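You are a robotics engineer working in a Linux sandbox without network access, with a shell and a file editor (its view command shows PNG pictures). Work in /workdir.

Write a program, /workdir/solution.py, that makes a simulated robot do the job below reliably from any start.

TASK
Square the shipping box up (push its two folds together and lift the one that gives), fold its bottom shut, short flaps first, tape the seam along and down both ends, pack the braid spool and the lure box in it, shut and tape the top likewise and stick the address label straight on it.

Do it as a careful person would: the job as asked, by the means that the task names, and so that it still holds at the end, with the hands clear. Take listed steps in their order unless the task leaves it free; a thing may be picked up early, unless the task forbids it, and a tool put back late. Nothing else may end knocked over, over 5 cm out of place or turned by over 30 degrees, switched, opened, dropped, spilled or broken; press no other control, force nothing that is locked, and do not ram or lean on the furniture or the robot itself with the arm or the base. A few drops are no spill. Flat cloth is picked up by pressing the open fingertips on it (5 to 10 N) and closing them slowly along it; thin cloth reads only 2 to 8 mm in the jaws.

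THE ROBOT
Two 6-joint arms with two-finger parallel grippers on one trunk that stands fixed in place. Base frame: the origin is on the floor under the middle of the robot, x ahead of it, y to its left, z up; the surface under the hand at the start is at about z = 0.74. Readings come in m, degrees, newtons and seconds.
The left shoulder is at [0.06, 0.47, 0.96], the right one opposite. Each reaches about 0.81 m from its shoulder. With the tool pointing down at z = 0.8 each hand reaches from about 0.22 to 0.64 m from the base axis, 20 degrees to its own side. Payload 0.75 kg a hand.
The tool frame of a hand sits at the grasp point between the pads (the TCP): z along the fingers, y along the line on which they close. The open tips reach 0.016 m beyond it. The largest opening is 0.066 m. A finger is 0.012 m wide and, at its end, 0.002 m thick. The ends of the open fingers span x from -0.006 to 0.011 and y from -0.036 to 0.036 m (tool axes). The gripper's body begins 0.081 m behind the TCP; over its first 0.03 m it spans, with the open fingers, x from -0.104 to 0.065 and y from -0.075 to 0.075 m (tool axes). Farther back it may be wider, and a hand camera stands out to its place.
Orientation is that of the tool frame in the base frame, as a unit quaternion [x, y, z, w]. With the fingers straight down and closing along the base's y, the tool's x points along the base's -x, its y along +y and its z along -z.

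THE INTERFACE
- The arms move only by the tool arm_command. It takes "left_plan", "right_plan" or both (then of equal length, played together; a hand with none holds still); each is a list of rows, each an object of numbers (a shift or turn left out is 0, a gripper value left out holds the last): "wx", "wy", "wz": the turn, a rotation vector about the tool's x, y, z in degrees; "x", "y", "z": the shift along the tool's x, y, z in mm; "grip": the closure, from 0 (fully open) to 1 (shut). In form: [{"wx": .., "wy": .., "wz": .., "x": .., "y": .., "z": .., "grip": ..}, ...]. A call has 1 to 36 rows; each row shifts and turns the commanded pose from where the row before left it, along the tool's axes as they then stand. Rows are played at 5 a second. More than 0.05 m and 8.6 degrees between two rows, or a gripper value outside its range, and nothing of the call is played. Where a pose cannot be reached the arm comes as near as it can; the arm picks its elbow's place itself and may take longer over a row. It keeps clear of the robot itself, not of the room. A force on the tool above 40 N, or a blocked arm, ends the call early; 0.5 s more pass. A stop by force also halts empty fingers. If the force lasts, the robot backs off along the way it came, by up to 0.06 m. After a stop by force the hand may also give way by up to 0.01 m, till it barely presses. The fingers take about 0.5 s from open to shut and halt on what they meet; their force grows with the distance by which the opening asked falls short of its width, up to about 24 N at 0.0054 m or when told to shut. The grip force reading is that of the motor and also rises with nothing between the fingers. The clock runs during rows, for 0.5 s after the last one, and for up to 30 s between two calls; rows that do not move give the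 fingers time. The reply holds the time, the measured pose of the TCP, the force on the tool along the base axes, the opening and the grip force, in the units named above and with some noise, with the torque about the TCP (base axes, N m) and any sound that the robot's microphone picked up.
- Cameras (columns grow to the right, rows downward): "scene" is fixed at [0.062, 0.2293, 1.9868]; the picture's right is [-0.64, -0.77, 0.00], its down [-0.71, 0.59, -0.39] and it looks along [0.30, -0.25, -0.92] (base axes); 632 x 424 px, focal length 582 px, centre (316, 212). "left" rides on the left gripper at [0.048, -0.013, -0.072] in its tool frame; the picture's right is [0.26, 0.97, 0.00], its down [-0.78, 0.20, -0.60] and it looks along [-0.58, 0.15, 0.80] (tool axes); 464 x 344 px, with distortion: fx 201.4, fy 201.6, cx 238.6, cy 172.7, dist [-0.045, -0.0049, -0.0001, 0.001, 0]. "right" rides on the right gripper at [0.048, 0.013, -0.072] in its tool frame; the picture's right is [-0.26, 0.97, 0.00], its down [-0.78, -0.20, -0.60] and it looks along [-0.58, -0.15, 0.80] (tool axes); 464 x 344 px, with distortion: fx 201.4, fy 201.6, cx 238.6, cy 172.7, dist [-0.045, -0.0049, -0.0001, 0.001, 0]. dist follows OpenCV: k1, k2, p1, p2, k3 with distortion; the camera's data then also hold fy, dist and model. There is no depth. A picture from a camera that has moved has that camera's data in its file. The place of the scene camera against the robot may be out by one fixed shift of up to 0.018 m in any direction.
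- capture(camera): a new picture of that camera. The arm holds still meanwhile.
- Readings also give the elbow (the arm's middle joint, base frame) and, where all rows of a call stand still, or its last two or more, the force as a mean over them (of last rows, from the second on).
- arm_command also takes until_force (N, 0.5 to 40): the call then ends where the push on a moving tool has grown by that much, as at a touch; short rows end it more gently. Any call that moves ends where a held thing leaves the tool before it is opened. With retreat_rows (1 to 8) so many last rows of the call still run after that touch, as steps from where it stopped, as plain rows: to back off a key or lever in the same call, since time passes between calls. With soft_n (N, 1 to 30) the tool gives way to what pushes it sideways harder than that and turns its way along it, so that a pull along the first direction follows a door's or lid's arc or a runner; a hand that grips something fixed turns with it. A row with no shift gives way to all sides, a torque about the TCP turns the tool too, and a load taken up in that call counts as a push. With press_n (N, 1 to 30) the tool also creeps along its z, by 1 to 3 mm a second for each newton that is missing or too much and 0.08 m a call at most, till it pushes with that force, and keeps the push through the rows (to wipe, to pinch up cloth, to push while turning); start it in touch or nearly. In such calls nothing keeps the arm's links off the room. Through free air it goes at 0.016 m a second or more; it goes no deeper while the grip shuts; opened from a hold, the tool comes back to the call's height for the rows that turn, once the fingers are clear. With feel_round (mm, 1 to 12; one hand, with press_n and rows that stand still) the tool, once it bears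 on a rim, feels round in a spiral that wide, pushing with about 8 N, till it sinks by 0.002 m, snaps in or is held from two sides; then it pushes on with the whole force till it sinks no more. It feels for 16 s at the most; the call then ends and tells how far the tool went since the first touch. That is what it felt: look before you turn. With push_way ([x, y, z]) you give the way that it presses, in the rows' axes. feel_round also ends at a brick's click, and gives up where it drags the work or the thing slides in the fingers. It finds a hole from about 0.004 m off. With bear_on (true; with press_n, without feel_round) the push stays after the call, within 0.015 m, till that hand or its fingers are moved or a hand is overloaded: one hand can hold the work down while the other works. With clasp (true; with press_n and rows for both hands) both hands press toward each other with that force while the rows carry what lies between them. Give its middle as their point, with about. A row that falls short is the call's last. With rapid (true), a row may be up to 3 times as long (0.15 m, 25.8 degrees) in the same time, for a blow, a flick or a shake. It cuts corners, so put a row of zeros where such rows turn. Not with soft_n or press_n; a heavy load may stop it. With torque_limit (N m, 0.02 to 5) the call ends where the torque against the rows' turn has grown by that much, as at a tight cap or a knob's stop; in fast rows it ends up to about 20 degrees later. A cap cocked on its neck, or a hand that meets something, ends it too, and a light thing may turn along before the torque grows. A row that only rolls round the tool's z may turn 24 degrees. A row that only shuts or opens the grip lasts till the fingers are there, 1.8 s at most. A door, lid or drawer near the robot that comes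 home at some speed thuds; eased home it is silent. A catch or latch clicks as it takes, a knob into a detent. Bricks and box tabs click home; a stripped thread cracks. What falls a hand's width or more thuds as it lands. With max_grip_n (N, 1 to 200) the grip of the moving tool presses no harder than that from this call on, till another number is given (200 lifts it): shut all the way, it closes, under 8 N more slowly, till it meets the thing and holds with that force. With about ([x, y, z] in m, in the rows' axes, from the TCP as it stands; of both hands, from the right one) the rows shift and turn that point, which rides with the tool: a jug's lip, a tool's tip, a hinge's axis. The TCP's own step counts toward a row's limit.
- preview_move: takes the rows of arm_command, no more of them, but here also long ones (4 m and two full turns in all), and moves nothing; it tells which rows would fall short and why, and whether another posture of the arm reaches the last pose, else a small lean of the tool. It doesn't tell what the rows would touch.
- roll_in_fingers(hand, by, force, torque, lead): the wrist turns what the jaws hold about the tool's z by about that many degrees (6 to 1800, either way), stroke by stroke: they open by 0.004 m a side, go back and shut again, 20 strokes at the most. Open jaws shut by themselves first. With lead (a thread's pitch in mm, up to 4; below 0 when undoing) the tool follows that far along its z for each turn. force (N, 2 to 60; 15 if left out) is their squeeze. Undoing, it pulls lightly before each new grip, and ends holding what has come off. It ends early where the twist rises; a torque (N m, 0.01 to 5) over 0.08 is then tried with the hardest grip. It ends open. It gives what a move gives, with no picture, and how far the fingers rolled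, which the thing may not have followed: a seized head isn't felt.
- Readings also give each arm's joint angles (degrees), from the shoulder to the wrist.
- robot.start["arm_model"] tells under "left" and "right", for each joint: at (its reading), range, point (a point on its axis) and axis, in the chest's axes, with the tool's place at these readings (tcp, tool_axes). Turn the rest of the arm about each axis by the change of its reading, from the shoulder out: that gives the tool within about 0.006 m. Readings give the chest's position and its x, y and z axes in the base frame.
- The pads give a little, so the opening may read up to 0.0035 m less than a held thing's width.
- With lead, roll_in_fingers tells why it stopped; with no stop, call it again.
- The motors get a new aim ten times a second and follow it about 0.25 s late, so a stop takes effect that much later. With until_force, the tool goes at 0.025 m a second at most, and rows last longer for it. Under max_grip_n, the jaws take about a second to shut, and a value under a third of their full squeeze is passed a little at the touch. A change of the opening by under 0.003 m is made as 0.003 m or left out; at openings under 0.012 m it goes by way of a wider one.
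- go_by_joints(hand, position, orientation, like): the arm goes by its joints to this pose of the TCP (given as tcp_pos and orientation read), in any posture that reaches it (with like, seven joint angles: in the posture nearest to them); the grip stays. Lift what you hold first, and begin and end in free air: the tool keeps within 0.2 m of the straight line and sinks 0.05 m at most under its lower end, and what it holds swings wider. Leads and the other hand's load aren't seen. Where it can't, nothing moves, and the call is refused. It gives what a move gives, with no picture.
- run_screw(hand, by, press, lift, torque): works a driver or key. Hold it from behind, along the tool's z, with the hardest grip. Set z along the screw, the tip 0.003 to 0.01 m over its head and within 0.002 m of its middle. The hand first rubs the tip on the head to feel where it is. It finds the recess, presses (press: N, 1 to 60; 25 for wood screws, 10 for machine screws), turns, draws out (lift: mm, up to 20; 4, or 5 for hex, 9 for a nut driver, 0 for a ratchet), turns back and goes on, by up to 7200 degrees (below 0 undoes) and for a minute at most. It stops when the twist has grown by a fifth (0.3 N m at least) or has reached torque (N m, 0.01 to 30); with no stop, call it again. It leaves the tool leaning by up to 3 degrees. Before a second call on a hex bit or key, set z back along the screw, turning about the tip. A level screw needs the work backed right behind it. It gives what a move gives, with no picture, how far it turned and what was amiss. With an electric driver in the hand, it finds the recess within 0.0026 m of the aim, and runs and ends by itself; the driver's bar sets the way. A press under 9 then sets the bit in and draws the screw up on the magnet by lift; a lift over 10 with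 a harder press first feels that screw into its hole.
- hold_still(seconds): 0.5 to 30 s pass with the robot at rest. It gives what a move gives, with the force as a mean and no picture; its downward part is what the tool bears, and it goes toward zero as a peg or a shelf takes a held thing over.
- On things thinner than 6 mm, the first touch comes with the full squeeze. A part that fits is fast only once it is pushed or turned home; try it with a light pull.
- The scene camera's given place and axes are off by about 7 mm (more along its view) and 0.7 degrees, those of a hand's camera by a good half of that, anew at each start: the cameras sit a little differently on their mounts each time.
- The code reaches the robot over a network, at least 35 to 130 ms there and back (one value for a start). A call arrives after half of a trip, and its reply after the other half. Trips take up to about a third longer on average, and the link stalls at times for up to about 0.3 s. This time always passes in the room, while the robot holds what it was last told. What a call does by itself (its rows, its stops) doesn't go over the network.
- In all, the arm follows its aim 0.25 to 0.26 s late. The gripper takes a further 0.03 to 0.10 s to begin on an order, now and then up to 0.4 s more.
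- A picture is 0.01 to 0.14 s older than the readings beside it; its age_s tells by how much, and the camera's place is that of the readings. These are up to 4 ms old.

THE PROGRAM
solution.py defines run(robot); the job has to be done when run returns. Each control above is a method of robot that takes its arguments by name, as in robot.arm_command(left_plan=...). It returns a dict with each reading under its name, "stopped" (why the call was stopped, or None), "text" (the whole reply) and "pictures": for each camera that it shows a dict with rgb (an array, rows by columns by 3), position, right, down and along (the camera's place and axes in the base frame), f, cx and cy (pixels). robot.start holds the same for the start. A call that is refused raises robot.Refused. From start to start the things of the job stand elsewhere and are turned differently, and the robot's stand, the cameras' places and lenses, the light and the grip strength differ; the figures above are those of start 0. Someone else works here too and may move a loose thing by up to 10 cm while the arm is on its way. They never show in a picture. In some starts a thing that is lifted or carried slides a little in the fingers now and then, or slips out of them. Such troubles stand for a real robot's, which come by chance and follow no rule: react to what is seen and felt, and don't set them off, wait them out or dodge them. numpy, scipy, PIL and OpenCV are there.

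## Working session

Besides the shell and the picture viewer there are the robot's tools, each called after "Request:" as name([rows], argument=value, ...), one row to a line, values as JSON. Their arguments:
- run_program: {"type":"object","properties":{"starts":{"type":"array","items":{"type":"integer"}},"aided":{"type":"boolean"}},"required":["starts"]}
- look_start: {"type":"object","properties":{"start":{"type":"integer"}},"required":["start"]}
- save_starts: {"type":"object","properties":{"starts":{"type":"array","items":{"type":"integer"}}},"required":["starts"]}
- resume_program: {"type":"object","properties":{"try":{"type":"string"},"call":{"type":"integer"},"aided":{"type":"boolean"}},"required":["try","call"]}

Start 0 reads:
t: 0.0
left_tcp_pos: [0.3299, 0.1271, 1.047]
left_orientation: [0.002, 1.0, 0.009, -0.007]
left_ft_force: [-0.8, -0.1, 0.1]
left_wrist_torque: [0.01, -0.02, -0.01]
left_gripper_width: 0.066
left_grip_force: 0.0
left_joint angles: [51.8, 16.2, 0.0, 70.8, 0.0, 94.2, 51.5]
left_elbow: [0.147, 0.3589, 1.231]
right_tcp_pos: [0.3218, -0.145, 1.0024]
right_orientation: [-0.001, 1.0, -0.008, -0.007]
right_ft_force: [0.0, 0.2, 0.8]
right_wrist_torque: [0.0, 0.02, -0.04]
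right_gripper_width: 0.066
right_grip_force: 0.1
right_joint angles: [51.1, 12.7, 0.0, 84.5, 0.1, 84.1, 50.9]
right_elbow: [0.138, -0.3742, 1.24]
chest position: [-0.0, -0.0, 0.96]
chest axes: [[1.0, 0.0, 0.0], [0.0, 1.0, 0.0], [0.0, 0.0, 1.0]]
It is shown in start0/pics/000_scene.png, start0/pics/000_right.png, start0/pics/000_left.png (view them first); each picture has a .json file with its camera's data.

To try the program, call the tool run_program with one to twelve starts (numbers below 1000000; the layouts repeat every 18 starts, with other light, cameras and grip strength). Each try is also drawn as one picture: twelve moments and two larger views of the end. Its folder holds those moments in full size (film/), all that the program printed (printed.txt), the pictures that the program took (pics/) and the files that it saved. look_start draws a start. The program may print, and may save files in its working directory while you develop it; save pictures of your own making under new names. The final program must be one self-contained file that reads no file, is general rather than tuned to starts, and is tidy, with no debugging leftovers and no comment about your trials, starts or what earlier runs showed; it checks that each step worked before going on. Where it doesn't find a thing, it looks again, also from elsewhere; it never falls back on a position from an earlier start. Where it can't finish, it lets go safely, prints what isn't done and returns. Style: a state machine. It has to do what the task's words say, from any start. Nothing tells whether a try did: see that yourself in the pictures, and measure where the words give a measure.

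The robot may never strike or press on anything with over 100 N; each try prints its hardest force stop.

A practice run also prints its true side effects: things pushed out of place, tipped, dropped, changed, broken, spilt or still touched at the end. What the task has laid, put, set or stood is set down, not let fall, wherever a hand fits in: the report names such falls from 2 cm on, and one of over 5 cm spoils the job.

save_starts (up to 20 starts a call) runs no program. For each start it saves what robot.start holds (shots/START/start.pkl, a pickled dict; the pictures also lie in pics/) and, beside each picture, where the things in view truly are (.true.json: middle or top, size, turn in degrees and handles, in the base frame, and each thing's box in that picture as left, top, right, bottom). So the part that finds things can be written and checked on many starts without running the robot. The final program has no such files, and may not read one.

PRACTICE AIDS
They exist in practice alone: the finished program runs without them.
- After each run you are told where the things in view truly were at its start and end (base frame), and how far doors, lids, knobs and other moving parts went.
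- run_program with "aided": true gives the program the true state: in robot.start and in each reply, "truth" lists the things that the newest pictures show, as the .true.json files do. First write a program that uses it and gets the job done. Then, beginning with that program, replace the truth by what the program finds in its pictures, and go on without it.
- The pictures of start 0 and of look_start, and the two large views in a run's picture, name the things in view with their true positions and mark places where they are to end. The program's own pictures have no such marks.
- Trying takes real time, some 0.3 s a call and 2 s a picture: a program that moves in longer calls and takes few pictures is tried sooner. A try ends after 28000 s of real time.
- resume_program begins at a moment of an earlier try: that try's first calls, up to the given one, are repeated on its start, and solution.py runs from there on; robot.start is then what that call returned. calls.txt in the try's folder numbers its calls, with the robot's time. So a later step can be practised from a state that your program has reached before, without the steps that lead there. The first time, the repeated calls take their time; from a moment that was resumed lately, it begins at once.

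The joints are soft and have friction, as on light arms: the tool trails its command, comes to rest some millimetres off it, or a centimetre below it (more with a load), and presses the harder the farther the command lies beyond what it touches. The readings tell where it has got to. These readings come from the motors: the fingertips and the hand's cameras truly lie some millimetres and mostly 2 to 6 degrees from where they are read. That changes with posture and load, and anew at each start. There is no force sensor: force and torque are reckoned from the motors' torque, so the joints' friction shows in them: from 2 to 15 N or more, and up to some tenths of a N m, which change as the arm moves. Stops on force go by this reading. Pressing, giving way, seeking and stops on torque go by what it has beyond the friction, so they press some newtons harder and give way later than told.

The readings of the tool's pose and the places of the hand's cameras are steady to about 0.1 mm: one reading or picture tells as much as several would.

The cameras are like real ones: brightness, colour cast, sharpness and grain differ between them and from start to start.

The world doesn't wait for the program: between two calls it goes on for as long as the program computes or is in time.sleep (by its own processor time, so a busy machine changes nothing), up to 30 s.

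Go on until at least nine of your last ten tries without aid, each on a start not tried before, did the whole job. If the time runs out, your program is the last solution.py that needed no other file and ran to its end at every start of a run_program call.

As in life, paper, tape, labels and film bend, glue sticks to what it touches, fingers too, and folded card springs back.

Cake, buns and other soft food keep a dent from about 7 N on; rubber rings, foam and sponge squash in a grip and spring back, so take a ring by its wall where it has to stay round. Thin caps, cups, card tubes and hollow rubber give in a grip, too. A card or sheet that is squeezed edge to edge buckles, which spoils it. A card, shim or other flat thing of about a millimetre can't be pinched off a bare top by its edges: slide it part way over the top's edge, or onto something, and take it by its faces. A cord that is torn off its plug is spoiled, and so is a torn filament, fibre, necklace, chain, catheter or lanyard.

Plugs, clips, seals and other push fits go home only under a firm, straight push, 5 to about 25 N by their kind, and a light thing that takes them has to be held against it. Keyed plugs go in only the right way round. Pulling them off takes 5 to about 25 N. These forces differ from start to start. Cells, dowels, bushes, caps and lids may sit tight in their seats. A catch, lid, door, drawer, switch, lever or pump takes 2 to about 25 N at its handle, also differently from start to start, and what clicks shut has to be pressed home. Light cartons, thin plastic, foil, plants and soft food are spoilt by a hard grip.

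```bash
cd /workdir; ls -laR . | head -50; nproc; free -g; python3 -V; python3 -c "import numpy, scipy, cv2, PIL; print(numpy.__version__, scipy.__version__, cv2.__version__, PIL.__version__)"; pip list 2>/dev/null
```

```text
.:
total 16
drwxr-xr-x  4 agent agent 4096 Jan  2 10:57 .
drwxr-xr-x 22 root  root  4096 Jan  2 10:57 ..
drwxr-xr-x  2 agent agent 4096 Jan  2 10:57 pics
drwxr-xr-x  3 agent agent 4096 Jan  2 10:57 start0

./pics:
total 8
drwxr-xr-x 2 agent agent 4096 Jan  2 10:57 .
drwxr-xr-x 4 agent agent 4096 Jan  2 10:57 ..

./start0:
total 12
drwxr-xr-x 3 agent agent 4096 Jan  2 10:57 .
drwxr-xr-x 4 agent agent 4096 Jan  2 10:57 ..
drwxr-xr-x 2 agent agent 4096 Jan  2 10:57 pics

./start0/pics:
total 1020
drwxr-xr-x 2 agent agent   4096 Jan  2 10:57 .
drwxr-xr-x 3 agent agent   4096 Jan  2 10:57 ..
-rw-r--r-- 1 agent agent    275 Jan  1  1970 000_left.json
-rw-r--r-- 1 agent agent 255447 Jan  1  1970 000_left.png
-rw-r--r-- 1 agent agent    277 Jan  1  1970 000_right.json
-rw-r--r-- 1 agent agent 268276 Jan  1  1970 000_right.png
-rw-r--r-- 1 agent agent    198 Jan  1  1970 000_scene.json
-rw-r--r-- 1 agent agent 493196 Jan  1  1970 000_scene.png
2
               total        used        free      shared  buff/cache   available
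Mem:               3           0           3           0           0           3
Swap:              0           0           0
Python 3.13.15
2.3.5 1.16.1 4.12.0 12.3.0
```

View /workdir/start0/pics/000_scene.png

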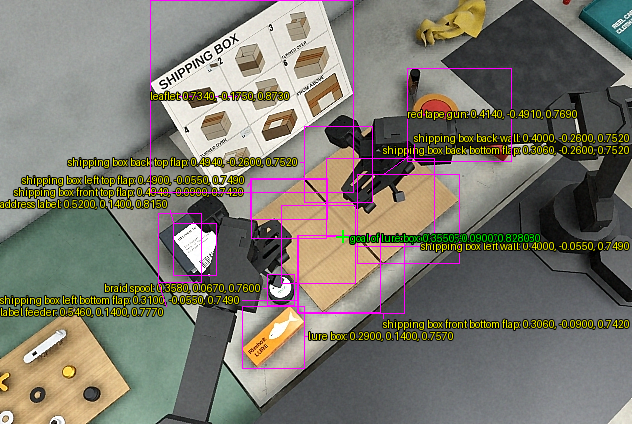

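View /workdir/start0/pics/000_right.png

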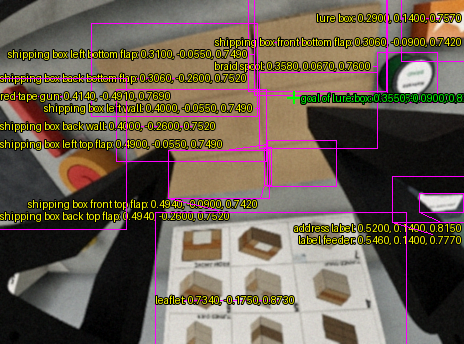

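View /workdir/start0/pics/000_left.png

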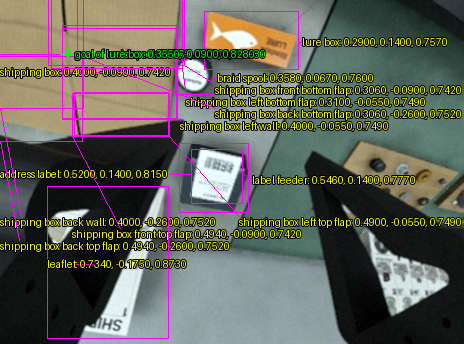

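Request:
save_starts(starts=[0,1,2,3,4,5,6,7,8,9,10,11,12,13,14,15,16,17])

```text
shots/0: start.pkl, pics/000_scene.true.json, pics/000_right.true.json, pics/000_left.true.json
shots/1: start.pkl, pics/000_scene.true.json, pics/000_right.true.json, pics/000_left.true.json
shots/2: start.pkl, pics/000_scene.true.json, pics/000_right.true.json, pics/000_left.true.json
shots/3: start.pkl, pics/000_scene.true.json, pics/000_right.true.json, pics/000_left.true.json
shots/4: start.pkl, pics/000_scene.true.json, pics/000_right.true.json, pics/000_left.true.json
shots/5: start.pkl, pics/000_scene.true.json, pics/000_right.true.json, pics/000_left.true.json
shots/6: start.pkl, pics/000_scene.true.json, pics/000_right.true.json, pics/000_left.true.json
shots/7: start.pkl, pics/000_scene.true.json, pics/000_right.true.json, pics/000_left.true.json
shots/8: start.pkl, pics/000_scene.true.json, pics/000_right.true.json, pics/000_left.true.json
shots/9: start.pkl, pics/000_scene.true.json, pics/000_right.true.json, pics/000_left.true.json
shots/10: start.pkl, pics/000_scene.true.json, pics/000_right.true.json, pics/000_left.true.json
shots/11: start.pkl, pics/000_scene.true.json, pics/000_right.true.json, pics/000_left.true.json
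shots/12: start.pkl, pics/000_scene.true.json, pics/000_right.true.json, pics/000_left.true.json
shots/13: start.pkl, pics/000_scene.true.json, pics/000_right.true.json, pics/000_left.true.json
shots/14: start.pkl, pics/000_scene.true.json, pics/000_right.true.json, pics/000_left.true.json
shots/15: start.pkl, pics/000_scene.true.json, pics/000_right.true.json, pics/000_left.true.json
shots/16: start.pkl, pics/000_scene.true.json, pics/000_right.true.json, pics/000_left.true.json
shots/17: start.pkl, pics/000_scene.true.json, pics/000_right.true.json, pics/000_left.true.json
```

```bash
cd /workdir; cat start0/pics/*.json
```

```text
{"position": [0.2823, 0.1127, 1.1198], "right": [-0.2534, 0.9671, 0.0211], "down": [0.7849, 0.1928, 0.589], "along": [0.5655, 0.1658, -0.8079], "f": 201.4, "cx": 238.6, "cy": 172.7, "fy": 201.6, "dist": [-0.045, -0.0049, -0.0001, 0.001, 0], "model": "radial", "age_s": 0.052}{"position": [0.2741, -0.1318, 1.0749], "right": [0.252, 0.9676, -0.0193], "down": [0.7854, -0.1928, 0.5881], "along": [0.5654, -0.1633, -0.8085], "f": 201.4, "cx": 238.6, "cy": 172.7, "fy": 201.6, "dist": [-0.045, -0.0049, -0.0001, 0.001, 0], "model": "radial", "age_s": 0.03}{"position": [0.062, 0.2293, 1.9868], "right": [-0.6382, -0.7698, 0.0], "down": [-0.7092, 0.5879, -0.3892], "along": [0.2996, -0.2484, -0.9212], "f": 582.5, "cx": 316.0, "cy": 212.0, "age_s": 0.039}
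```

```bash
cd /workdir; ls -R shots/0; python3 -c "
import json,pickle
d=json.load(open('shots/0/pics/000_scene.true.json'))
print(type(d))
for t in (d if isinstance(d,list) else d.items()): print(t)
s=pickle.load(open('shots/0/start.pkl','rb'))
for k,v in s.items():
    if k=='pictures':
        for c,p in v.items(): print(c,{a:(b if a!='rgb' else b.shape) for a,b in p.items()})
    else: print(k,v)
"
```

```text
shots/0:
pics
start.pkl

shots/0/pics:
000_left.json
000_left.png
000_left.true.json
000_right.json
000_right.png
000_right.true.json
000_scene.json
000_scene.png
000_scene.true.json
<class 'dict'>
('time_s', 0.0)
('things', [{'name': 'shipping box', 'centre': [0.4, -0.09, 0.742], 'size': [0.24, 0.101, 0.004], 'yaw': -90.0, 'tilt': 0, 'foot_top_z': [0.74, 0.743]}, {'name': 'braid spool', 'centre': [0.358, 0.067, 0.76], 'size': [0.056, 0.056, 0.04], 'yaw': -87.0, 'tilt': 0, 'foot_top_z': [0.74, 0.78], 'box': [267, 274, 294, 305]}, {'name': 'shipping box inside', 'top': [0.355, -0.09, 0.828], 'size': [0.228, 0.158], 'yaw': -90.0}, {'name': 'lure box', 'centre': [0.29, 0.14, 0.757], 'size': [0.13, 0.045, 0.035], 'yaw': -87.0, 'tilt': 0, 'foot_top_z': [0.74, 0.775], 'box': [242, 306, 304, 368]}, {'name': 'address label', 'centre': [0.52, 0.14, 0.815], 'size': [0.076, 0.114, 0.0], 'yaw': -90.0, 'tilt': 0, 'foot_top_z': [0.814, 0.816], 'box': [173, 223, 216, 275]}, {'name': 'shipping box front bottom flap', 'centre': [0.306, -0.09, 0.742], 'handles': [[0.271, -0.051, 0.742]], 'moves': 'turns', 'axis': [0.0, 1.0, 0.0], 'pivot': [0.349, -0.09, 0.742], 'now': 0.0, 'shut_open': [90.0, 0.0], 'box': [298, 235, 404, 313]}, {'name': 'shipping box left bottom flap', 'centre': [0.31, -0.055, 0.749], 'handles': [[0.275, -0.082, 0.75]], 'moves': 'turns', 'axis': [0.0, -1.0, 0.03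], 'pivot': [0.353, -0.055, 0.749], 'now': 0.0, 'shut_open': [90.0, 0.0], 'box': [297, 235, 380, 312]}, {'name': 'shipping box back bottom flap', 'centre': [0.306, -0.26, 0.752], 'handles': [[0.271, -0.299, 0.752]], 'moves': 'turns', 'axis': [0.0, -1.0, 0.0], 'pivot': [0.349, -0.26, 0.752], 'now': 0.0, 'shut_open': [90.0, 0.0], 'box': [357, 174, 459, 263]}, {'name': 'shipping box left wall', 'centre': [0.4, -0.055, 0.749], 'moves': 'turns', 'axis': [-1.0, 0.0, 0.0], 'pivot': [0.4, -0.14, 0.75], 'now': 2.0, 'shut_open': [90.0, 0.0], 'box': [281, 205, 355, 283]}, {'name': 'shipping box back wall', 'centre': [0.4, -0.26, 0.752], 'moves': 'turns', 'axis': [-1.0, 0.0, 0.0], 'pivot': [0.4, -0.38, 0.75], 'now': 178.0, 'shut_open': [90.0, 0.0], 'box': [326, 158, 434, 236]}, {'name': 'shipping box front top flap', 'centre': [0.494, -0.09, 0.742], 'handles': [[0.529, -0.09, 0.742]], 'moves': 'turns', 'axis': [0.0, -1.0, 0.0], 'pivot': [0.451, -0.09, 0.742], 'now': 0.0, 'shut_open': [90.0, 0.0], 'box': [250, 178, 327, 219]}, {'name': 'shipping box left top flap', 'centre': [0.49, -0.055, 0.749], 'handles': [[0.525, -0.055, 0.749]], 'moves': 'turns', 'axis': [0.0, 1.0, -0.03], 'pivot': [0.447, -0.055, 0.749], 'now': 0.0, 'shut_open': [90.0, 0.0], 'box': [251, 179, 326, 238]}, {'name': 'shipping box back top flap', 'centre': [0.494, -0.26, 0.752], 'handles': [[0.529, -0.26, 0.752]], 'moves': 'turns', 'axis': [0.0, 1.0, 0.0], 'pivot': [0.451, -0.26, 0.752], 'now': 0.0, 'shut_open': [90.0, 0.0], 'box': [304, 126, 372, 202]}, {'name': 'label feeder', 'centre': [0.546, 0.14, 0.777], 'size': [0.12, 0.118, 0.075], 'yaw': -90.0, 'tilt': 0, 'foot_top_z': [0.74, 0.815], 'box': [158, 213, 201, 282]}, {'name': 'red tape gun', 'centre': [0.414, -0.491, 0.769], 'size': [0.307, 0.125, 0.058], 'yaw':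 10.0, 'tilt': 0, 'foot_top_z': [0.74, 0.798], 'handles': [[0.325, -0.524, 0.769]], 'box': [407, 68, 511, 161]}, {'name': 'leaflet', 'centre': [0.734, -0.175, 0.873], 'size': [0.42, 0.193, 0.265], 'yaw': -90.0, 'tilt': 0, 'foot_top_z': [0.74, 1.005], 'box': [150, 0, 353, 192]}])
stopped None
text t: 0.0
left_tcp_pos: [0.3299, 0.1271, 1.047]
left_orientation: [0.002, 1.0, 0.009, -0.007]
left_ft_force: [-0.8, -0.1, 0.1]
left_wrist_torque: [0.01, -0.02, -0.01]
left_gripper_width: 0.066
left_grip_force: 0.0
left_joint angles: [51.8, 16.2, 0.0, 70.8, 0.0, 94.2, 51.5]
left_elbow: [0.147, 0.3589, 1.231]
right_tcp_pos: [0.3218, -0.145, 1.0024]
right_orientation: [-0.001, 1.0, -0.008, -0.007]
right_ft_force: [0.0, 0.2, 0.8]
right_wrist_torque: [0.0, 0.02, -0.04]
right_gripper_width: 0.066
right_grip_force: 0.1
right_joint angles: [51.1, 12.7, 0.0, 84.5, 0.1, 84.1, 50.9]
right_elbow: [0.138, -0.3742, 1.24]
chest position: [-0.0, -0.0, 0.96]
chest axes: [[1.0, 0.0, 0.0], [0.0, 1.0, 0.0], [0.0, 0.0, 1.0]]
t 0.0
left_tcp_pos [0.3299, 0.1271, 1.047]
left_orientation [0.002, 1.0, 0.009, -0.007]
left_ft_force [-0.8, -0.1, 0.1]
left_wrist_torque [0.01, -0.02, -0.01]
left_gripper_width 0.066
left_grip_force 0.0
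left_joint angles [51.8, 16.2, 0.0, 70.8, 0.0, 94.2, 51.5]
left_elbow [0.147, 0.3589, 1.231]
right_tcp_pos [0.3218, -0.145, 1.0024]
right_orientation [-0.001, 1.0, -0.008, -0.007]
right_ft_force [0.0, 0.2, 0.8]
right_wrist_torque [0.0, 0.02, -0.04]
right_gripper_width 0.066
right_grip_force 0.1
right_joint angles [51.1, 12.7, 0.0, 84.5, 0.1, 84.1, 50.9]
right_elbow [0.138, -0.3742, 1.24]
chest position [-0.0, -0.0, 0.96]
chest axes [[1.0, 0.0, 0.0], [0.0, 1.0, 0.0], [0.0, 0.0, 1.0]]
scene {'position': array([0.062 , 0.2293, 1.9868]), 'right': array([-0.6382, -0.7698,  0.    ]), 'down': array([-0.7092,  0.5879, -0.3892]), 'along': array([ 0.2996, -0.2484, -0.9212]), 'f': 582.5, 'cx': 316.0, 'cy': 212.0, 'age_s': 0.039, 'rgb': (424, 632, 3)}
right {'position': array([ 0.2741, -0.1318,  1.0749]), 'right': array([ 0.252 ,  0.9676, -0.0193]), 'down': array([ 0.7854, -0.1928,  0.5881]), 'along': array([ 0.5654, -0.1633, -0.8085]), 'f': 201.4, 'cx': 238.6, 'cy': 172.7, 'fy': 201.6, 'dist': array([-0.045 , -0.0049, -0.0001,  0.001 ,  0.    ]), 'model': 'radial', 'age_s': 0.03, 'rgb': (344, 464, 3)}
left {'position': array([0.2823, 0.1127, 1.1198]), 'right': array([-0.2534,  0.9671,  0.0211]), 'down': array([0.7849, 0.1928, 0.589 ]), 'along': array([ 0.5655,  0.1658, -0.8079]), 'f': 201.4, 'cx': 238.6, 'cy': 172.7, 'fy': 201.6, 'dist': array([-0.045 , -0.0049, -0.0001,  0.001 ,  0.    ]), 'model': 'radial', 'age_s': 0.052, 'rgb': (344, 464, 3)}
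arm_model {'left': {'at': [51.78, 16.24, 0.01, 70.85, 0.03, 94.24, 51.5], 'range': [[-175.0, 175.0], [-104.0, 70.0], [0.0, 0.0], [2.0, 178.0], [-175.0, 175.0], [-105.0, 126.0], [-175.0, 175.0]], 'point': [[0.06, 0.47, -0.048], [0.06, 0.47, 0.0], [0.06, 0.47, 0.0], [0.1473, 0.3592, 0.2714], [0.2709, 0.2022, 0.2815], [0.3327, 0.1238, 0.2866], [0.3311, 0.1257, 0.1819]], 'axis': [[0.0, 0.0, -1.0], [0.7856, 0.6187, 0.0], [0.0, 0.0, 0.0], [0.7856, 0.6187, 0.0], [-0.618, 0.7846, -0.0508], [0.7856, 0.6187, -0.0006], [0.0148, -0.0179, 0.9997]], 'slides': [False, False, False, False, False, False, False], 'tcp': [0.3298, 0.1274, 0.0869], 'tool_axes': [[-0.9999, 0.0039, 0.0141], [0.0041, 0.9998, 0.0178], [-0.014, 0.0178, -0.9997]]}, 'right': {'at': [51.09, 12.68, 0.0, 84.52, 0.11, 84.06, 50.89], 'range': [[-175.0, 175.0], [-104.0, 70.0], [0.0, 0.0], [2.0, 178.0], [-175.0, 175.0], [-105.0, 126.0], [-175.0, 175.0]], 'point': [[0.06, -0.47, -0.0481], [0.06, -0.47, 0.0], [0.06, -0.47, 0.0], [0.1378, -0.3735, 0.2796], [0.2625, -0.2191, 0.2545], [0.3248, -0.1419, 0.242], [0.3232, -0.1436, 0.1373]], 'axis': [[0.0, 0.0, 1.0], [-0.7782, 0.6281, 0.0], [0.0, 0.0, 0.0], [-0.7782, 0.6281, 0.0], [0.6231, 0.772, -0.1253], [-0.778, 0.6282, 0.0019], [-0.0152, -0.0159, -0.9998]], 'slides': [False, False, False, False, False, False, False], 'tcp': [0.3218, -0.1451, 0.0423], 'tool_axes': [[-0.9999, -0.0024, 0.0145], [-0.0027, 0.9999, -0.0159], [-0.0145, -0.0159, -0.9998]]}}
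```

```bash
cd /workdir; python3 -c "
import json,pickle
for s in range(18):
    d=json.load(open(f'shots/{s}/pics/000_scene.true.json'))
    st=pickle.load(open(f'shots/{s}/start.pkl','rb'))
    print('---',s, st['pictures']['scene']['position'], st['pictures']['scene']['f'], st['chest position'], st['left_tcp_pos'], st['right_tcp_pos'])
    for t in d['things']:
        if 'flap' in t['name']: continue
        print('  ',t['name'],t.get('centre',t.get('top')),t.get('size'),t.get('yaw'),t.get('handles',''),t.get('pivot',''),t.get('now',''))
"
python3 -c "
from PIL import Image
im=Image.open('/workdir/shots/0/pics/000_scene.png'); im=im.resize((im.width*3,im.height*3),Image.LANCZOS); im.save('/tmp/a.png')
"
```

```text
--- 0 [0.062  0.2293 1.9868] 582.5 [-0.0, -0.0, 0.96] [0.3299, 0.1271, 1.047] [0.3218, -0.145, 1.0024]
   shipping box [0.4, -0.09, 0.742] [0.24, 0.101, 0.004] -90.0   
   braid spool [0.358, 0.067, 0.76] [0.056, 0.056, 0.04] -87.0   
   shipping box inside [0.355, -0.09, 0.828] [0.228, 0.158] -90.0   
   lure box [0.29, 0.14, 0.757] [0.13, 0.045, 0.035] -87.0   
   address label [0.52, 0.14, 0.815] [0.076, 0.114, 0.0] -90.0   
   shipping box left wall [0.4, -0.055, 0.749] None None  [0.4, -0.14, 0.75] 2.0
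   shipping box back wall [0.4, -0.26, 0.752] None None  [0.4, -0.38, 0.75] 178.0
   label feeder [0.546, 0.14, 0.777] [0.12, 0.118, 0.075] -90.0   
   red tape gun [0.414, -0.491, 0.769] [0.307, 0.125, 0.058] 10.0 [[0.325, -0.524, 0.769]]  
   leaflet [0.734, -0.175, 0.873] [0.42, 0.193, 0.265] -90.0   
--- 1 [0.2131 0.0081 1.7504] 488.6 [-0.0, 0.0, 0.9599] [0.3781, 0.3598, 1.0617] [0.2834, -0.0477, 0.9496]
   shipping box [0.384, -0.011, 0.742] [0.24, 0.101, 0.004] -107.0   
   braid spool [0.436, 0.177, 0.76] [0.056, 0.056, 0.04] -137.0   
   lure box [0.342, 0.328, 0.757] [0.13, 0.045, 0.035] 112.0   
   address label [0.551, 0.245, 0.815] [0.076, 0.114, 0.0] -115.0   
   shipping box back wall [0.335, -0.174, 0.752] None None  [0.301, -0.289, 0.75] 178.0
   shipping box left wall [0.394, 0.023, 0.749] None None  [0.37, -0.058, 0.75] 2.0
   label feeder [0.575, 0.234, 0.777] [0.12, 0.118, 0.075] -115.0   
   black crank grip [0.43, 0.585, 0.766] [0.028, 0.028, 0.032] -90.0   
   gold cap nut [0.5, 0.6, 0.757] [0.025, 0.025, 0.014] -90.0   
   red tape gun [0.45, -0.395, 0.769] [0.307, 0.125, 0.058] 24.0 [[0.372, -0.448, 0.769]]  
--- 2 [ 0.2234 -0.3193  1.6877] 468.5 [0.0001, -0.0001, 0.96] [0.3575, 0.2175, 1.0478] [0.2792, -0.0742, 1.0513]
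   shipping box [0.4, -0.09, 0.742] [0.24, 0.101, 0.004] -90.0   
   braid spool [0.418, 0.152, 0.76] [0.056, 0.056, 0.04] -67.0   
   shipping box inside [0.355, -0.09, 0.828] [0.228, 0.158] -90.0   
   lure box [0.254, 0.204, 0.757] [0.13, 0.045, 0.035] 94.0   
   address label [0.52, 0.14, 0.815] [0.076, 0.114, 0.0] -90.0   
   shipping box left wall [0.4, -0.055, 0.749] None None  [0.4, -0.14, 0.75] 2.0
   label feeder [0.546, 0.14, 0.777] [0.12, 0.118, 0.075] -90.0   
   shipping box back wall [0.4, -0.26, 0.752] None None  [0.4, -0.38, 0.75] 178.0
   black crank grip [0.43, 0.485, 0.766] [0.028, 0.028, 0.032] -90.0   
   gold cap nut [0.5, 0.5, 0.757] [0.025, 0.025, 0.014] -90.0   
--- 3 [ 0.0484 -0.3461  2.0056] 582.5 [0.0001, 0.0, 0.96] [0.2746, 0.0928, 1.0628] [0.3199, -0.1481, 1.0065]
   braid spool [0.383, 0.111, 0.76] [0.056, 0.056, 0.04] -95.0   
   shipping box inside [0.355, -0.14, 0.828] [0.228, 0.158] -90.0   
   lure box [0.283, 0.071, 0.757] [0.13, 0.045, 0.035] 96.0   
   address label [0.52, 0.09, 0.815] [0.076, 0.114, 0.0] -90.0   
   shipping box left wall [0.4, -0.105, 0.749] None None  [0.4, -0.19, 0.75] 2.0
   shipping box back wall [0.4, -0.31, 0.752] None None  [0.4, -0.43, 0.75] 178.0
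   label feeder [0.546, 0.09, 0.777] [0.12, 0.118, 0.075] -90.0   
   leaflet [0.734, -0.225, 0.873] [0.42, 0.193, 0.265] -90.0   
--- 4 [0.2314 0.0022 1.7239] 468.6 [-0.0001, -0.0001, 0.9599] [0.371, 0.1915, 1.0166] [0.3213, -0.1468, 1.0419]
   shipping box [0.45, -0.09, 0.742] [0.24, 0.101, 0.004] -90.0   
   braid spool [0.41, 0.085, 0.76] [0.056, 0.056, 0.04] -173.0   
   shipping box inside [0.405, -0.09, 0.828] [0.228, 0.158] -90.0   
   lure box [0.389, 0.234, 0.757] [0.13, 0.045, 0.035] -20.0   
   address label [0.57, 0.14, 0.815] [0.076, 0.114, 0.0] -90.0   
   shipping box left wall [0.45, -0.055, 0.749] None None  [0.45, -0.14, 0.75] 2.0
   shipping box back wall [0.45, -0.26, 0.752] None None  [0.45, -0.38, 0.75] 178.0
   label feeder [0.596, 0.14, 0.777] [0.12, 0.118, 0.075] -90.0   
   black crank grip [0.48, 0.485, 0.766] [0.028, 0.028, 0.032] -90.0   
   gold cap nut [0.55, 0.5, 0.757] [0.025, 0.025, 0.014] -90.0   
--- 5 [0.2306 0.032  1.7218] 448.5 [-0.0, -0.0001, 0.9599] [0.2852, 0.0488, 1.0476] [0.305, -0.1792, 1.0761]
   shipping box [0.385, -0.166, 0.742] [0.24, 0.101, 0.004] -77.0   
   braid spool [0.399, 0.04, 0.76] [0.056, 0.056, 0.04] 93.0   
   shipping box inside [0.341, -0.176, 0.828] [0.228, 0.158] -77.0   
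   lure box [0.338, 0.146, 0.757] [0.13, 0.045, 0.035] -33.0   
   address label [0.56, 0.111, 0.815] [0.076, 0.114, 0.0] -92.0   
   shipping box left wall [0.377, -0.132, 0.749] None None  [0.396, -0.215, 0.75] 2.0
   shipping box back wall [0.423, -0.332, 0.752] None None  [0.449, -0.449, 0.75] 178.0
   label feeder [0.586, 0.11, 0.777] [0.12, 0.118, 0.075] -92.0   
--- 6 [0.2282 0.2    1.7087] 416.3 [0.0001, 0.0001, 0.9599] [0.391, 0.1448, 0.9748] [0.2617, -0.1236, 1.0755]
   shipping box [0.329, -0.102, 0.742] [0.24, 0.101, 0.004] -75.0   
   braid spool [0.303, 0.188, 0.76] [0.056, 0.056, 0.04] 84.0   
   shipping box inside [0.286, -0.114, 0.828] [0.228, 0.158] -75.0   
   lure box [0.405, 0.12, 0.757] [0.13, 0.045, 0.035] -109.0   
   address label [0.552, 0.164, 0.815] [0.076, 0.114, 0.0] -93.0   
   label feeder [0.578, 0.163, 0.777] [0.12, 0.118, 0.075] -93.0   
   shipping box left wall [0.32, -0.069, 0.749] None None  [0.342, -0.151, 0.75] 2.0
   shipping box back wall [0.374, -0.266, 0.752] None None  [0.405, -0.382, 0.75] 178.0
   black crank grip [0.43, 0.485, 0.766] [0.028, 0.028, 0.032] -90.0   
   gold cap nut [0.5, 0.5, 0.757] [0.025, 0.025, 0.014] -90.0   
--- 7 [0.0329 0.0663 2.0371] 582.5 [0.0, 0.0002, 0.96] [0.3546, 0.2209, 1.0523] [0.3212, -0.1473, 1.0607]
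   shipping box [0.4, -0.09, 0.742] [0.24, 0.101, 0.004] -90.0   
   braid spool [0.394, 0.173, 0.76] [0.056, 0.056, 0.04] -99.0   
   shipping box inside [0.355, -0.09, 0.828] [0.228, 0.158] -90.0   
   lure box [0.249, 0.2, 0.757] [0.13, 0.045, 0.035] 90.0   
   address label [0.52, 0.14, 0.815] [0.076, 0.114, 0.0] -90.0   
   shipping box left wall [0.4, -0.055, 0.749] None None  [0.4, -0.14, 0.75] 2.0
   shipping box back wall [0.4, -0.26, 0.752] None None  [0.4, -0.38, 0.75] 178.0
   label feeder [0.546, 0.14, 0.777] [0.12, 0.118, 0.075] -90.0   
   black crank grip [0.43, 0.485, 0.766] [0.028, 0.028, 0.032] -90.0   
   gold cap nut [0.5, 0.5, 0.757] [0.025, 0.025, 0.014] -90.0   
--- 8 [ 0.1477 -0.7222  1.4001] 518.6 [-0.0, -0.0002, 0.9601] [0.332, 0.1198, 1.0103] [0.374, -0.2414, 1.0536]
   shipping box [0.45, -0.14, 0.742] [0.24, 0.101, 0.004] -90.0   
   braid spool [0.464, 0.036, 0.76] [0.056, 0.056, 0.04] 100.0   
   shipping box inside [0.405, -0.14, 0.828] [0.228, 0.158] -90.0   
   lure box [0.363, 0.125, 0.757] [0.13, 0.045, 0.035] -11.0   
   address label [0.57, 0.09, 0.815] [0.076, 0.114, 0.0] -90.0   
   shipping box back wall [0.45, -0.31, 0.752] None None  [0.45, -0.43, 0.75] 178.0
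   shipping box right wall [0.45, -0.345, 0.745] None None  [0.45, -0.26, 0.743] 2.0
   shipping box left wall [0.45, -0.105, 0.749] None None  [0.45, -0.19, 0.75] 2.0
   label feeder [0.596, 0.09, 0.777] [0.12, 0.118, 0.075] -90.0   
--- 9 [ 0.0558 -0.156   1.7156] 471.2 [-0.0002, -0.0001, 0.9599] [0.4151, 0.2131, 0.9877] [0.3451, -0.0659, 0.9875]
   shipping box [0.342, -0.052, 0.742] [0.24, 0.101, 0.004] -74.0   
   braid spool [0.404, 0.209, 0.76] [0.056, 0.056, 0.04] 34.0   
   shipping box inside [0.299, -0.065, 0.828] [0.228, 0.158] -74.0   
   lure box [0.3, 0.275, 0.757] [0.13, 0.045, 0.035] 68.0   
   address label [0.563, 0.175, 0.815] [0.076, 0.114, 0.0] -92.0   
   shipping box left wall [0.332, -0.019, 0.749] None None  [0.356, -0.1, 0.75] 2.0
   shipping box back wall [0.389, -0.216, 0.752] None None  [0.422, -0.331, 0.75] 178.0
   label feeder [0.589, 0.174, 0.777] [0.12, 0.118, 0.075] -92.0   
   black crank grip [0.43, 0.535, 0.766] [0.028, 0.028, 0.032] -90.0   
   red tape gun [0.417, -0.408, 0.769] [0.307, 0.125, 0.058] 4.0 [[0.325, -0.432, 0.769]]  
--- 10 [-0.0233 -0.0767  2.0382] 582.5 [-0.0001, -0.0, 0.9599] [0.3358, 0.1091, 1.0215] [0.3261, -0.1358, 1.0566]
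   shipping box [0.379, -0.121, 0.742] [0.24, 0.101, 0.004] -81.0   
   braid spool [0.368, 0.204, 0.76] [0.056, 0.056, 0.04] 61.0   
   shipping box inside [0.335, -0.128, 0.828] [0.228, 0.158] -81.0   
   lure box [0.349, 0.106, 0.757] [0.13, 0.045, 0.035] -4.0   
   address label [0.513, 0.147, 0.815] [0.076, 0.114, 0.0] -73.0   
   label feeder [0.538, 0.154, 0.777] [0.12, 0.118, 0.075] -73.0   
   shipping box left wall [0.374, -0.087, 0.749] None None  [0.387, -0.171, 0.75] 2.0
   shipping box back wall [0.405, -0.289, 0.752] None None  [0.424, -0.408, 0.75] 178.0
   leaflet [0.712, -0.171, 0.873] [0.42, 0.193, 0.265] -89.0   
--- 11 [ 0.2804 -0.2293  1.726 ] 512.0 [-0.0001, 0.0001, 0.9599] [0.3208, 0.1477, 1.0322] [0.3272, -0.1322, 1.0445]
   braid spool [0.493, 0.155, 0.76] [0.056, 0.056, 0.04] 89.0   
   shipping box inside [0.405, -0.14, 0.828] [0.228, 0.158] -90.0   
   lure box [0.323, 0.164, 0.757] [0.13, 0.045, 0.035] -91.0   
   address label [0.57, 0.09, 0.815] [0.076, 0.114, 0.0] -90.0   
   shipping box left wall [0.45, -0.105, 0.749] None None  [0.45, -0.19, 0.75] 2.0
   shipping box back wall [0.45, -0.31, 0.752] None None  [0.45, -0.43, 0.75] 178.0
   label feeder [0.596, 0.09, 0.777] [0.12, 0.118, 0.075] -90.0   
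--- 12 [ 0.3122 -0.0732  1.7251] 374.7 [0.0001, -0.0001, 0.9601] [0.3259, 0.1389, 1.0331] [0.3696, -0.193, 0.9734]
   shipping box [0.401, -0.121, 0.742] [0.24, 0.101, 0.004] -77.0   
   braid spool [0.388, 0.063, 0.76] [0.056, 0.056, 0.04] -5.0   
   shipping box inside [0.357, -0.131, 0.828] [0.228, 0.158] -77.0   
   lure box [0.528, 0.182, 0.757] [0.13, 0.045, 0.035] -97.0   
   address label [0.654, 0.146, 0.815] [0.076, 0.114, 0.0] -72.0   
   shipping box back wall [0.44, -0.286, 0.752] None None  [0.468, -0.403, 0.75] 178.0
   shipping box left wall [0.392, -0.087, 0.749] None None  [0.412, -0.17, 0.75] 2.0
   leaflet [0.79, -0.16, 0.873] [0.42, 0.193, 0.265] -99.0   
   label feeder [0.678, 0.154, 0.777] [0.12, 0.118, 0.075] -72.0   
--- 13 [ 0.0843 -0.1009  1.674 ] 582.5 [-0.0001, -0.0, 0.9599] [0.3274, 0.1338, 1.0441] [0.3859, -0.1562, 0.9493]
   braid spool [0.429, 0.101, 0.76] [0.056, 0.056, 0.04] 48.0   
   shipping box inside [0.414, -0.137, 0.828] [0.228, 0.158] -84.0   
   lure box [0.316, 0.144, 0.757] [0.13, 0.045, 0.035] 75.0   
   address label [0.55, 0.08, 0.815] [0.076, 0.114, 0.0] -87.0   
   shipping box left wall [0.455, -0.097, 0.749] None None  [0.464, -0.182, 0.75] 2.0
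   shipping box back wall [0.476, -0.301, 0.752] None None  [0.488, -0.421, 0.75] 178.0
   label feeder [0.576, 0.081, 0.777] [0.12, 0.118, 0.075] -87.0   
   leaflet [0.75, -0.236, 0.873] [0.42, 0.193, 0.265] -99.0   
   red tape gun [0.441, -0.52, 0.769] [0.307, 0.125, 0.058] 15.0 [[0.356, -0.562, 0.769]]  
--- 14 [ 0.0439 -0.4036  2.0047] 582.5 [-0.0001, -0.0001, 0.96] [0.3306, 0.1235, 1.0194] [0.2726, -0.094, 1.0567]
   shipping box [0.38, -0.106, 0.742] [0.24, 0.101, 0.004] -88.0   
   braid spool [0.457, 0.135, 0.76] [0.056, 0.056, 0.04] -109.0   
   shipping box inside [0.336, -0.108, 0.828] [0.228, 0.158] -88.0   
   lure box [0.36, 0.125, 0.757] [0.13, 0.045, 0.035] -87.0   
   address label [0.611, 0.128, 0.815] [0.076, 0.114, 0.0] -84.0   
   shipping box left wall [0.379, -0.071, 0.749] None None  [0.382, -0.156, 0.75] 2.0
   shipping box back wall [0.386, -0.276, 0.752] None None  [0.391, -0.396, 0.75] 178.0
   label feeder [0.637, 0.131, 0.777] [0.12, 0.118, 0.075] -84.0   
--- 15 [0.2113 0.0886 1.6874] 446.1 [0.0, 0.0001, 0.96] [0.3523, 0.2261, 1.0659] [0.3445, -0.0688, 0.9858]
   braid spool [0.493, 0.196, 0.76] [0.056, 0.056, 0.04] 94.0   
   shipping box inside [0.389, -0.039, 0.828] [0.228, 0.158] -99.0   
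   lure box [0.34, 0.194, 0.757] [0.13, 0.045, 0.035] -90.0   
   address label [0.643, 0.171, 0.815] [0.076, 0.114, 0.0] -92.0   
   shipping box left wall [0.438, -0.012, 0.749] None None  [0.425, -0.096, 0.75] 2.0
   shipping box back wall [0.406, -0.214, 0.752] None None  [0.386, -0.333, 0.75] 178.0
   red tape gun [0.455, -0.421, 0.769] [0.307, 0.125, 0.058] -5.0 [[0.361, -0.431, 0.769]]  
   label feeder [0.669, 0.17, 0.777] [0.12, 0.118, 0.075] -92.0   
   leaflet [0.76, -0.16, 0.873] [0.42, 0.193, 0.265] -89.0   
   black crank grip [0.48, 0.535, 0.766] [0.028, 0.028, 0.032] -90.0   
--- 16 [0.2441 0.0367 1.7167] 483.3 [-0.0001, -0.0001, 0.9601] [0.3066, 0.1773, 1.0633] [0.3344, -0.1106, 0.9857]
   braid spool [0.438, 0.17, 0.76] [0.056, 0.056, 0.04] 127.0   
   shipping box inside [0.42, -0.087, 0.828] [0.228, 0.158] -73.0   
   lure box [0.329, 0.174, 0.757] [0.13, 0.045, 0.035] -110.0   
   address label [0.553, 0.155, 0.815] [0.076, 0.114, 0.0] -93.0   
   shipping box left wall [0.453, -0.04, 0.749] None None  [0.478, -0.121, 0.75] 2.0
   shipping box back wall [0.513, -0.236, 0.752] None None  [0.547, -0.351, 0.75] 178.0
   label feeder [0.579, 0.153, 0.777] [0.12, 0.118, 0.075] -93.0   
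   red tape gun [0.524, -0.423, 0.769] [0.307, 0.125, 0.058] 3.0 [[0.432, -0.445, 0.769]]  
--- 17 [0.0897 0.8919 1.4879] 582.5 [-0.0002, 0.0, 0.9602] [0.3322, 0.1214, 1.0345] [0.3658, -0.2002, 0.9871]
   shipping box [0.447, -0.12, 0.742] [0.24, 0.101, 0.004] -83.0   
   braid spool [0.433, 0.094, 0.76] [0.056, 0.056, 0.04] -19.0   
   shipping box inside [0.402, -0.125, 0.828] [0.228, 0.158] -83.0   
   lure box [0.399, 0.208, 0.757] [0.13, 0.045, 0.035] 146.0   
   address label [0.59, 0.139, 0.815] [0.076, 0.114, 0.0] -88.0   
   shipping box back wall [0.466, -0.289, 0.752] None None  [0.48, -0.408, 0.75] 178.0
   shipping box left wall [0.443, -0.085, 0.749] None None  [0.452, -0.17, 0.75] 2.0
   label feeder [0.616, 0.14, 0.777] [0.12, 0.118, 0.075] -88.0   
   red tape gun [0.545, -0.488, 0.769] [0.307, 0.125, 0.058] 20.0 [[0.464, -0.536, 0.769]]  
```

View /tmp/a.png

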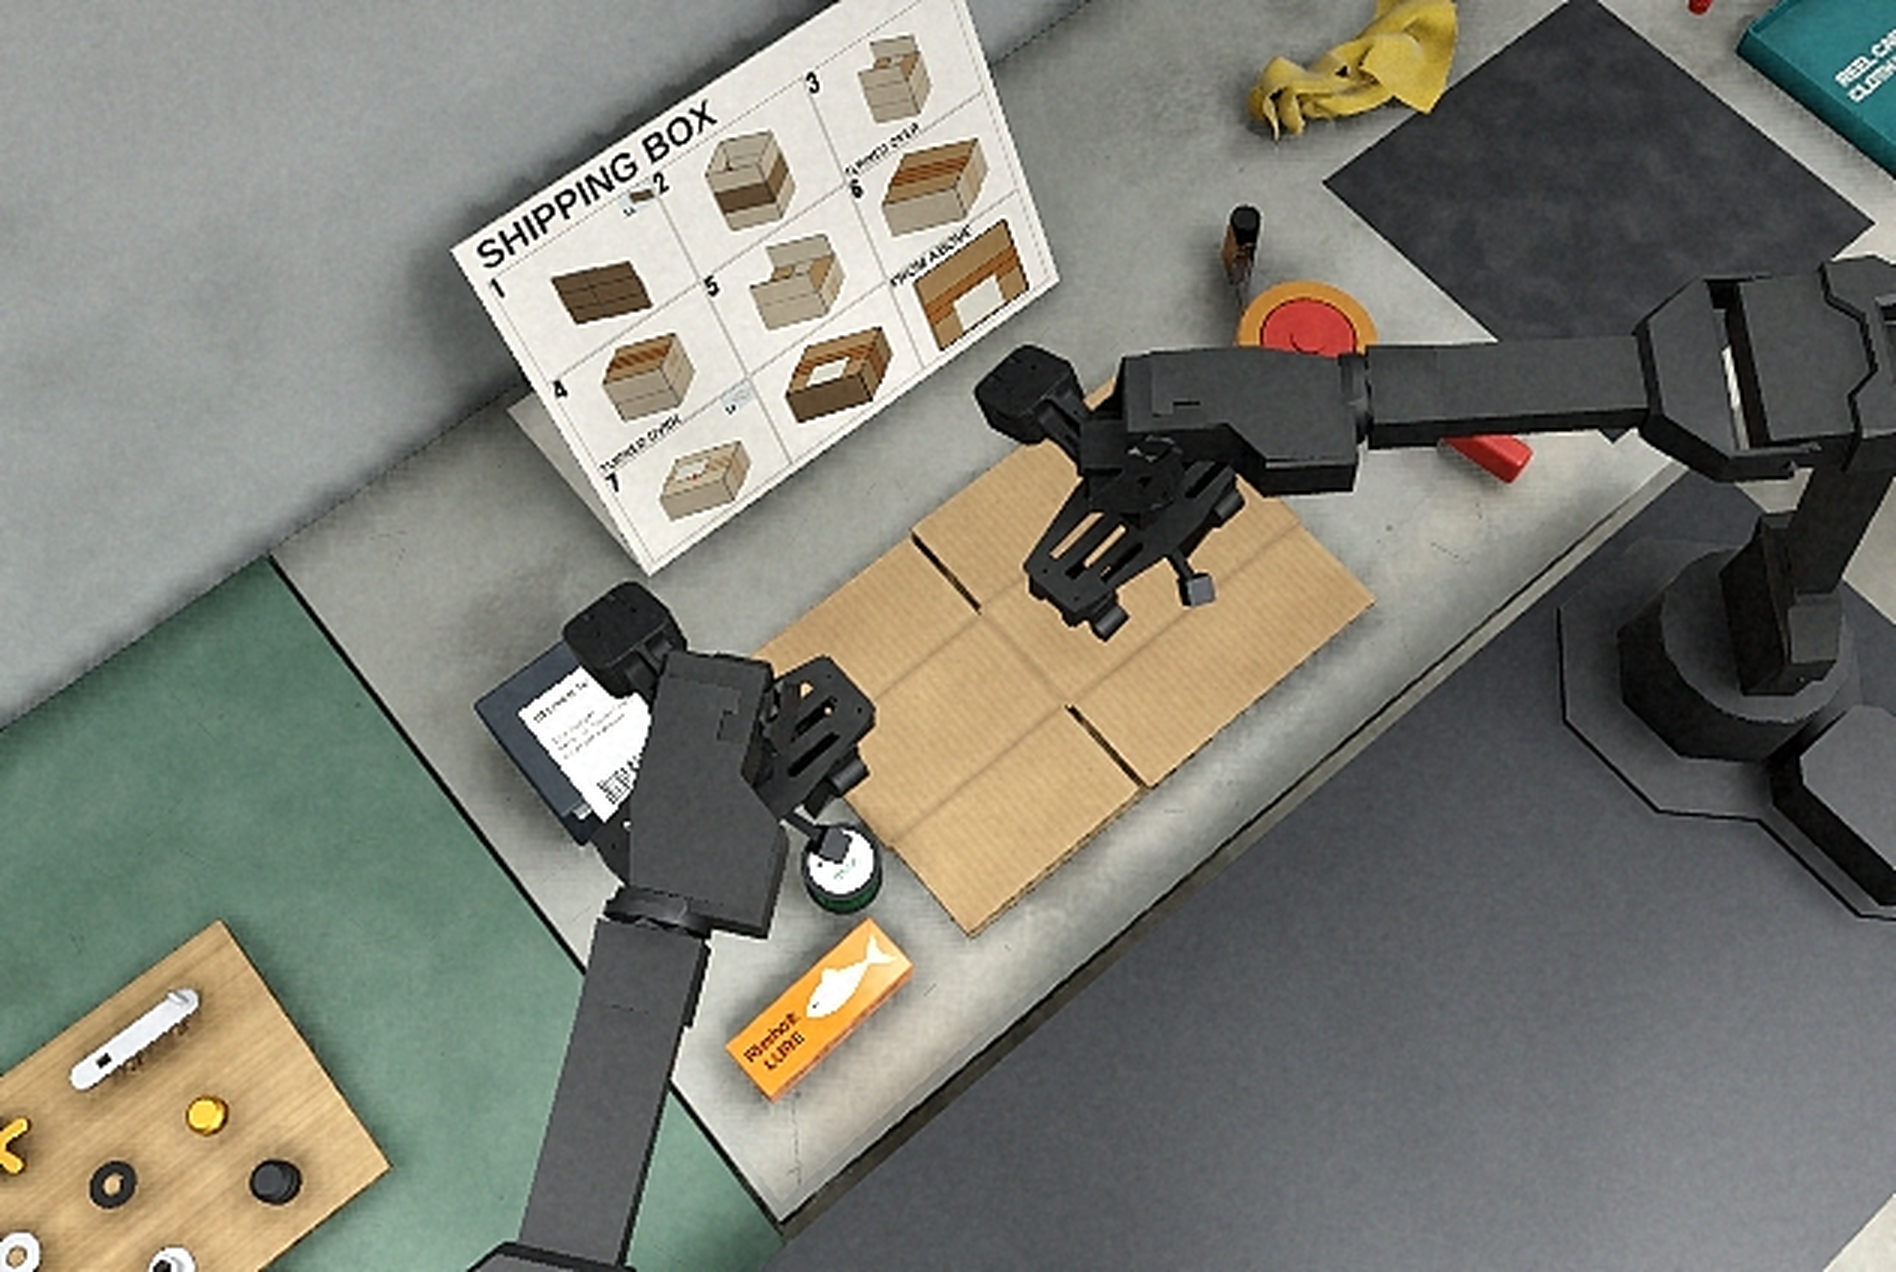

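```bash
cd /workdir; python3 -c "
from PIL import Image
for k in range(2):
    W=Image.new('RGB',(632*3,424*3))
    for i in range(9):
        im=Image.open(f'shots/{k*9+i}/pics/000_scene.png'); W.paste(im.resize((632,424)),((i%3)*632,(i//3)*424))
        print(im.size)
    W.save(f'/tmp/m{k}.png')
"
```

```text
(632, 424)
(632, 424)
(632, 424)
(632, 424)
(632, 424)
(632, 424)
(632, 424)
(632, 424)
(632, 424)
(632, 424)
(632, 424)
(632, 424)
(632, 424)
(632, 424)
(632, 424)
(632, 424)
(632, 424)
(632, 424)
```

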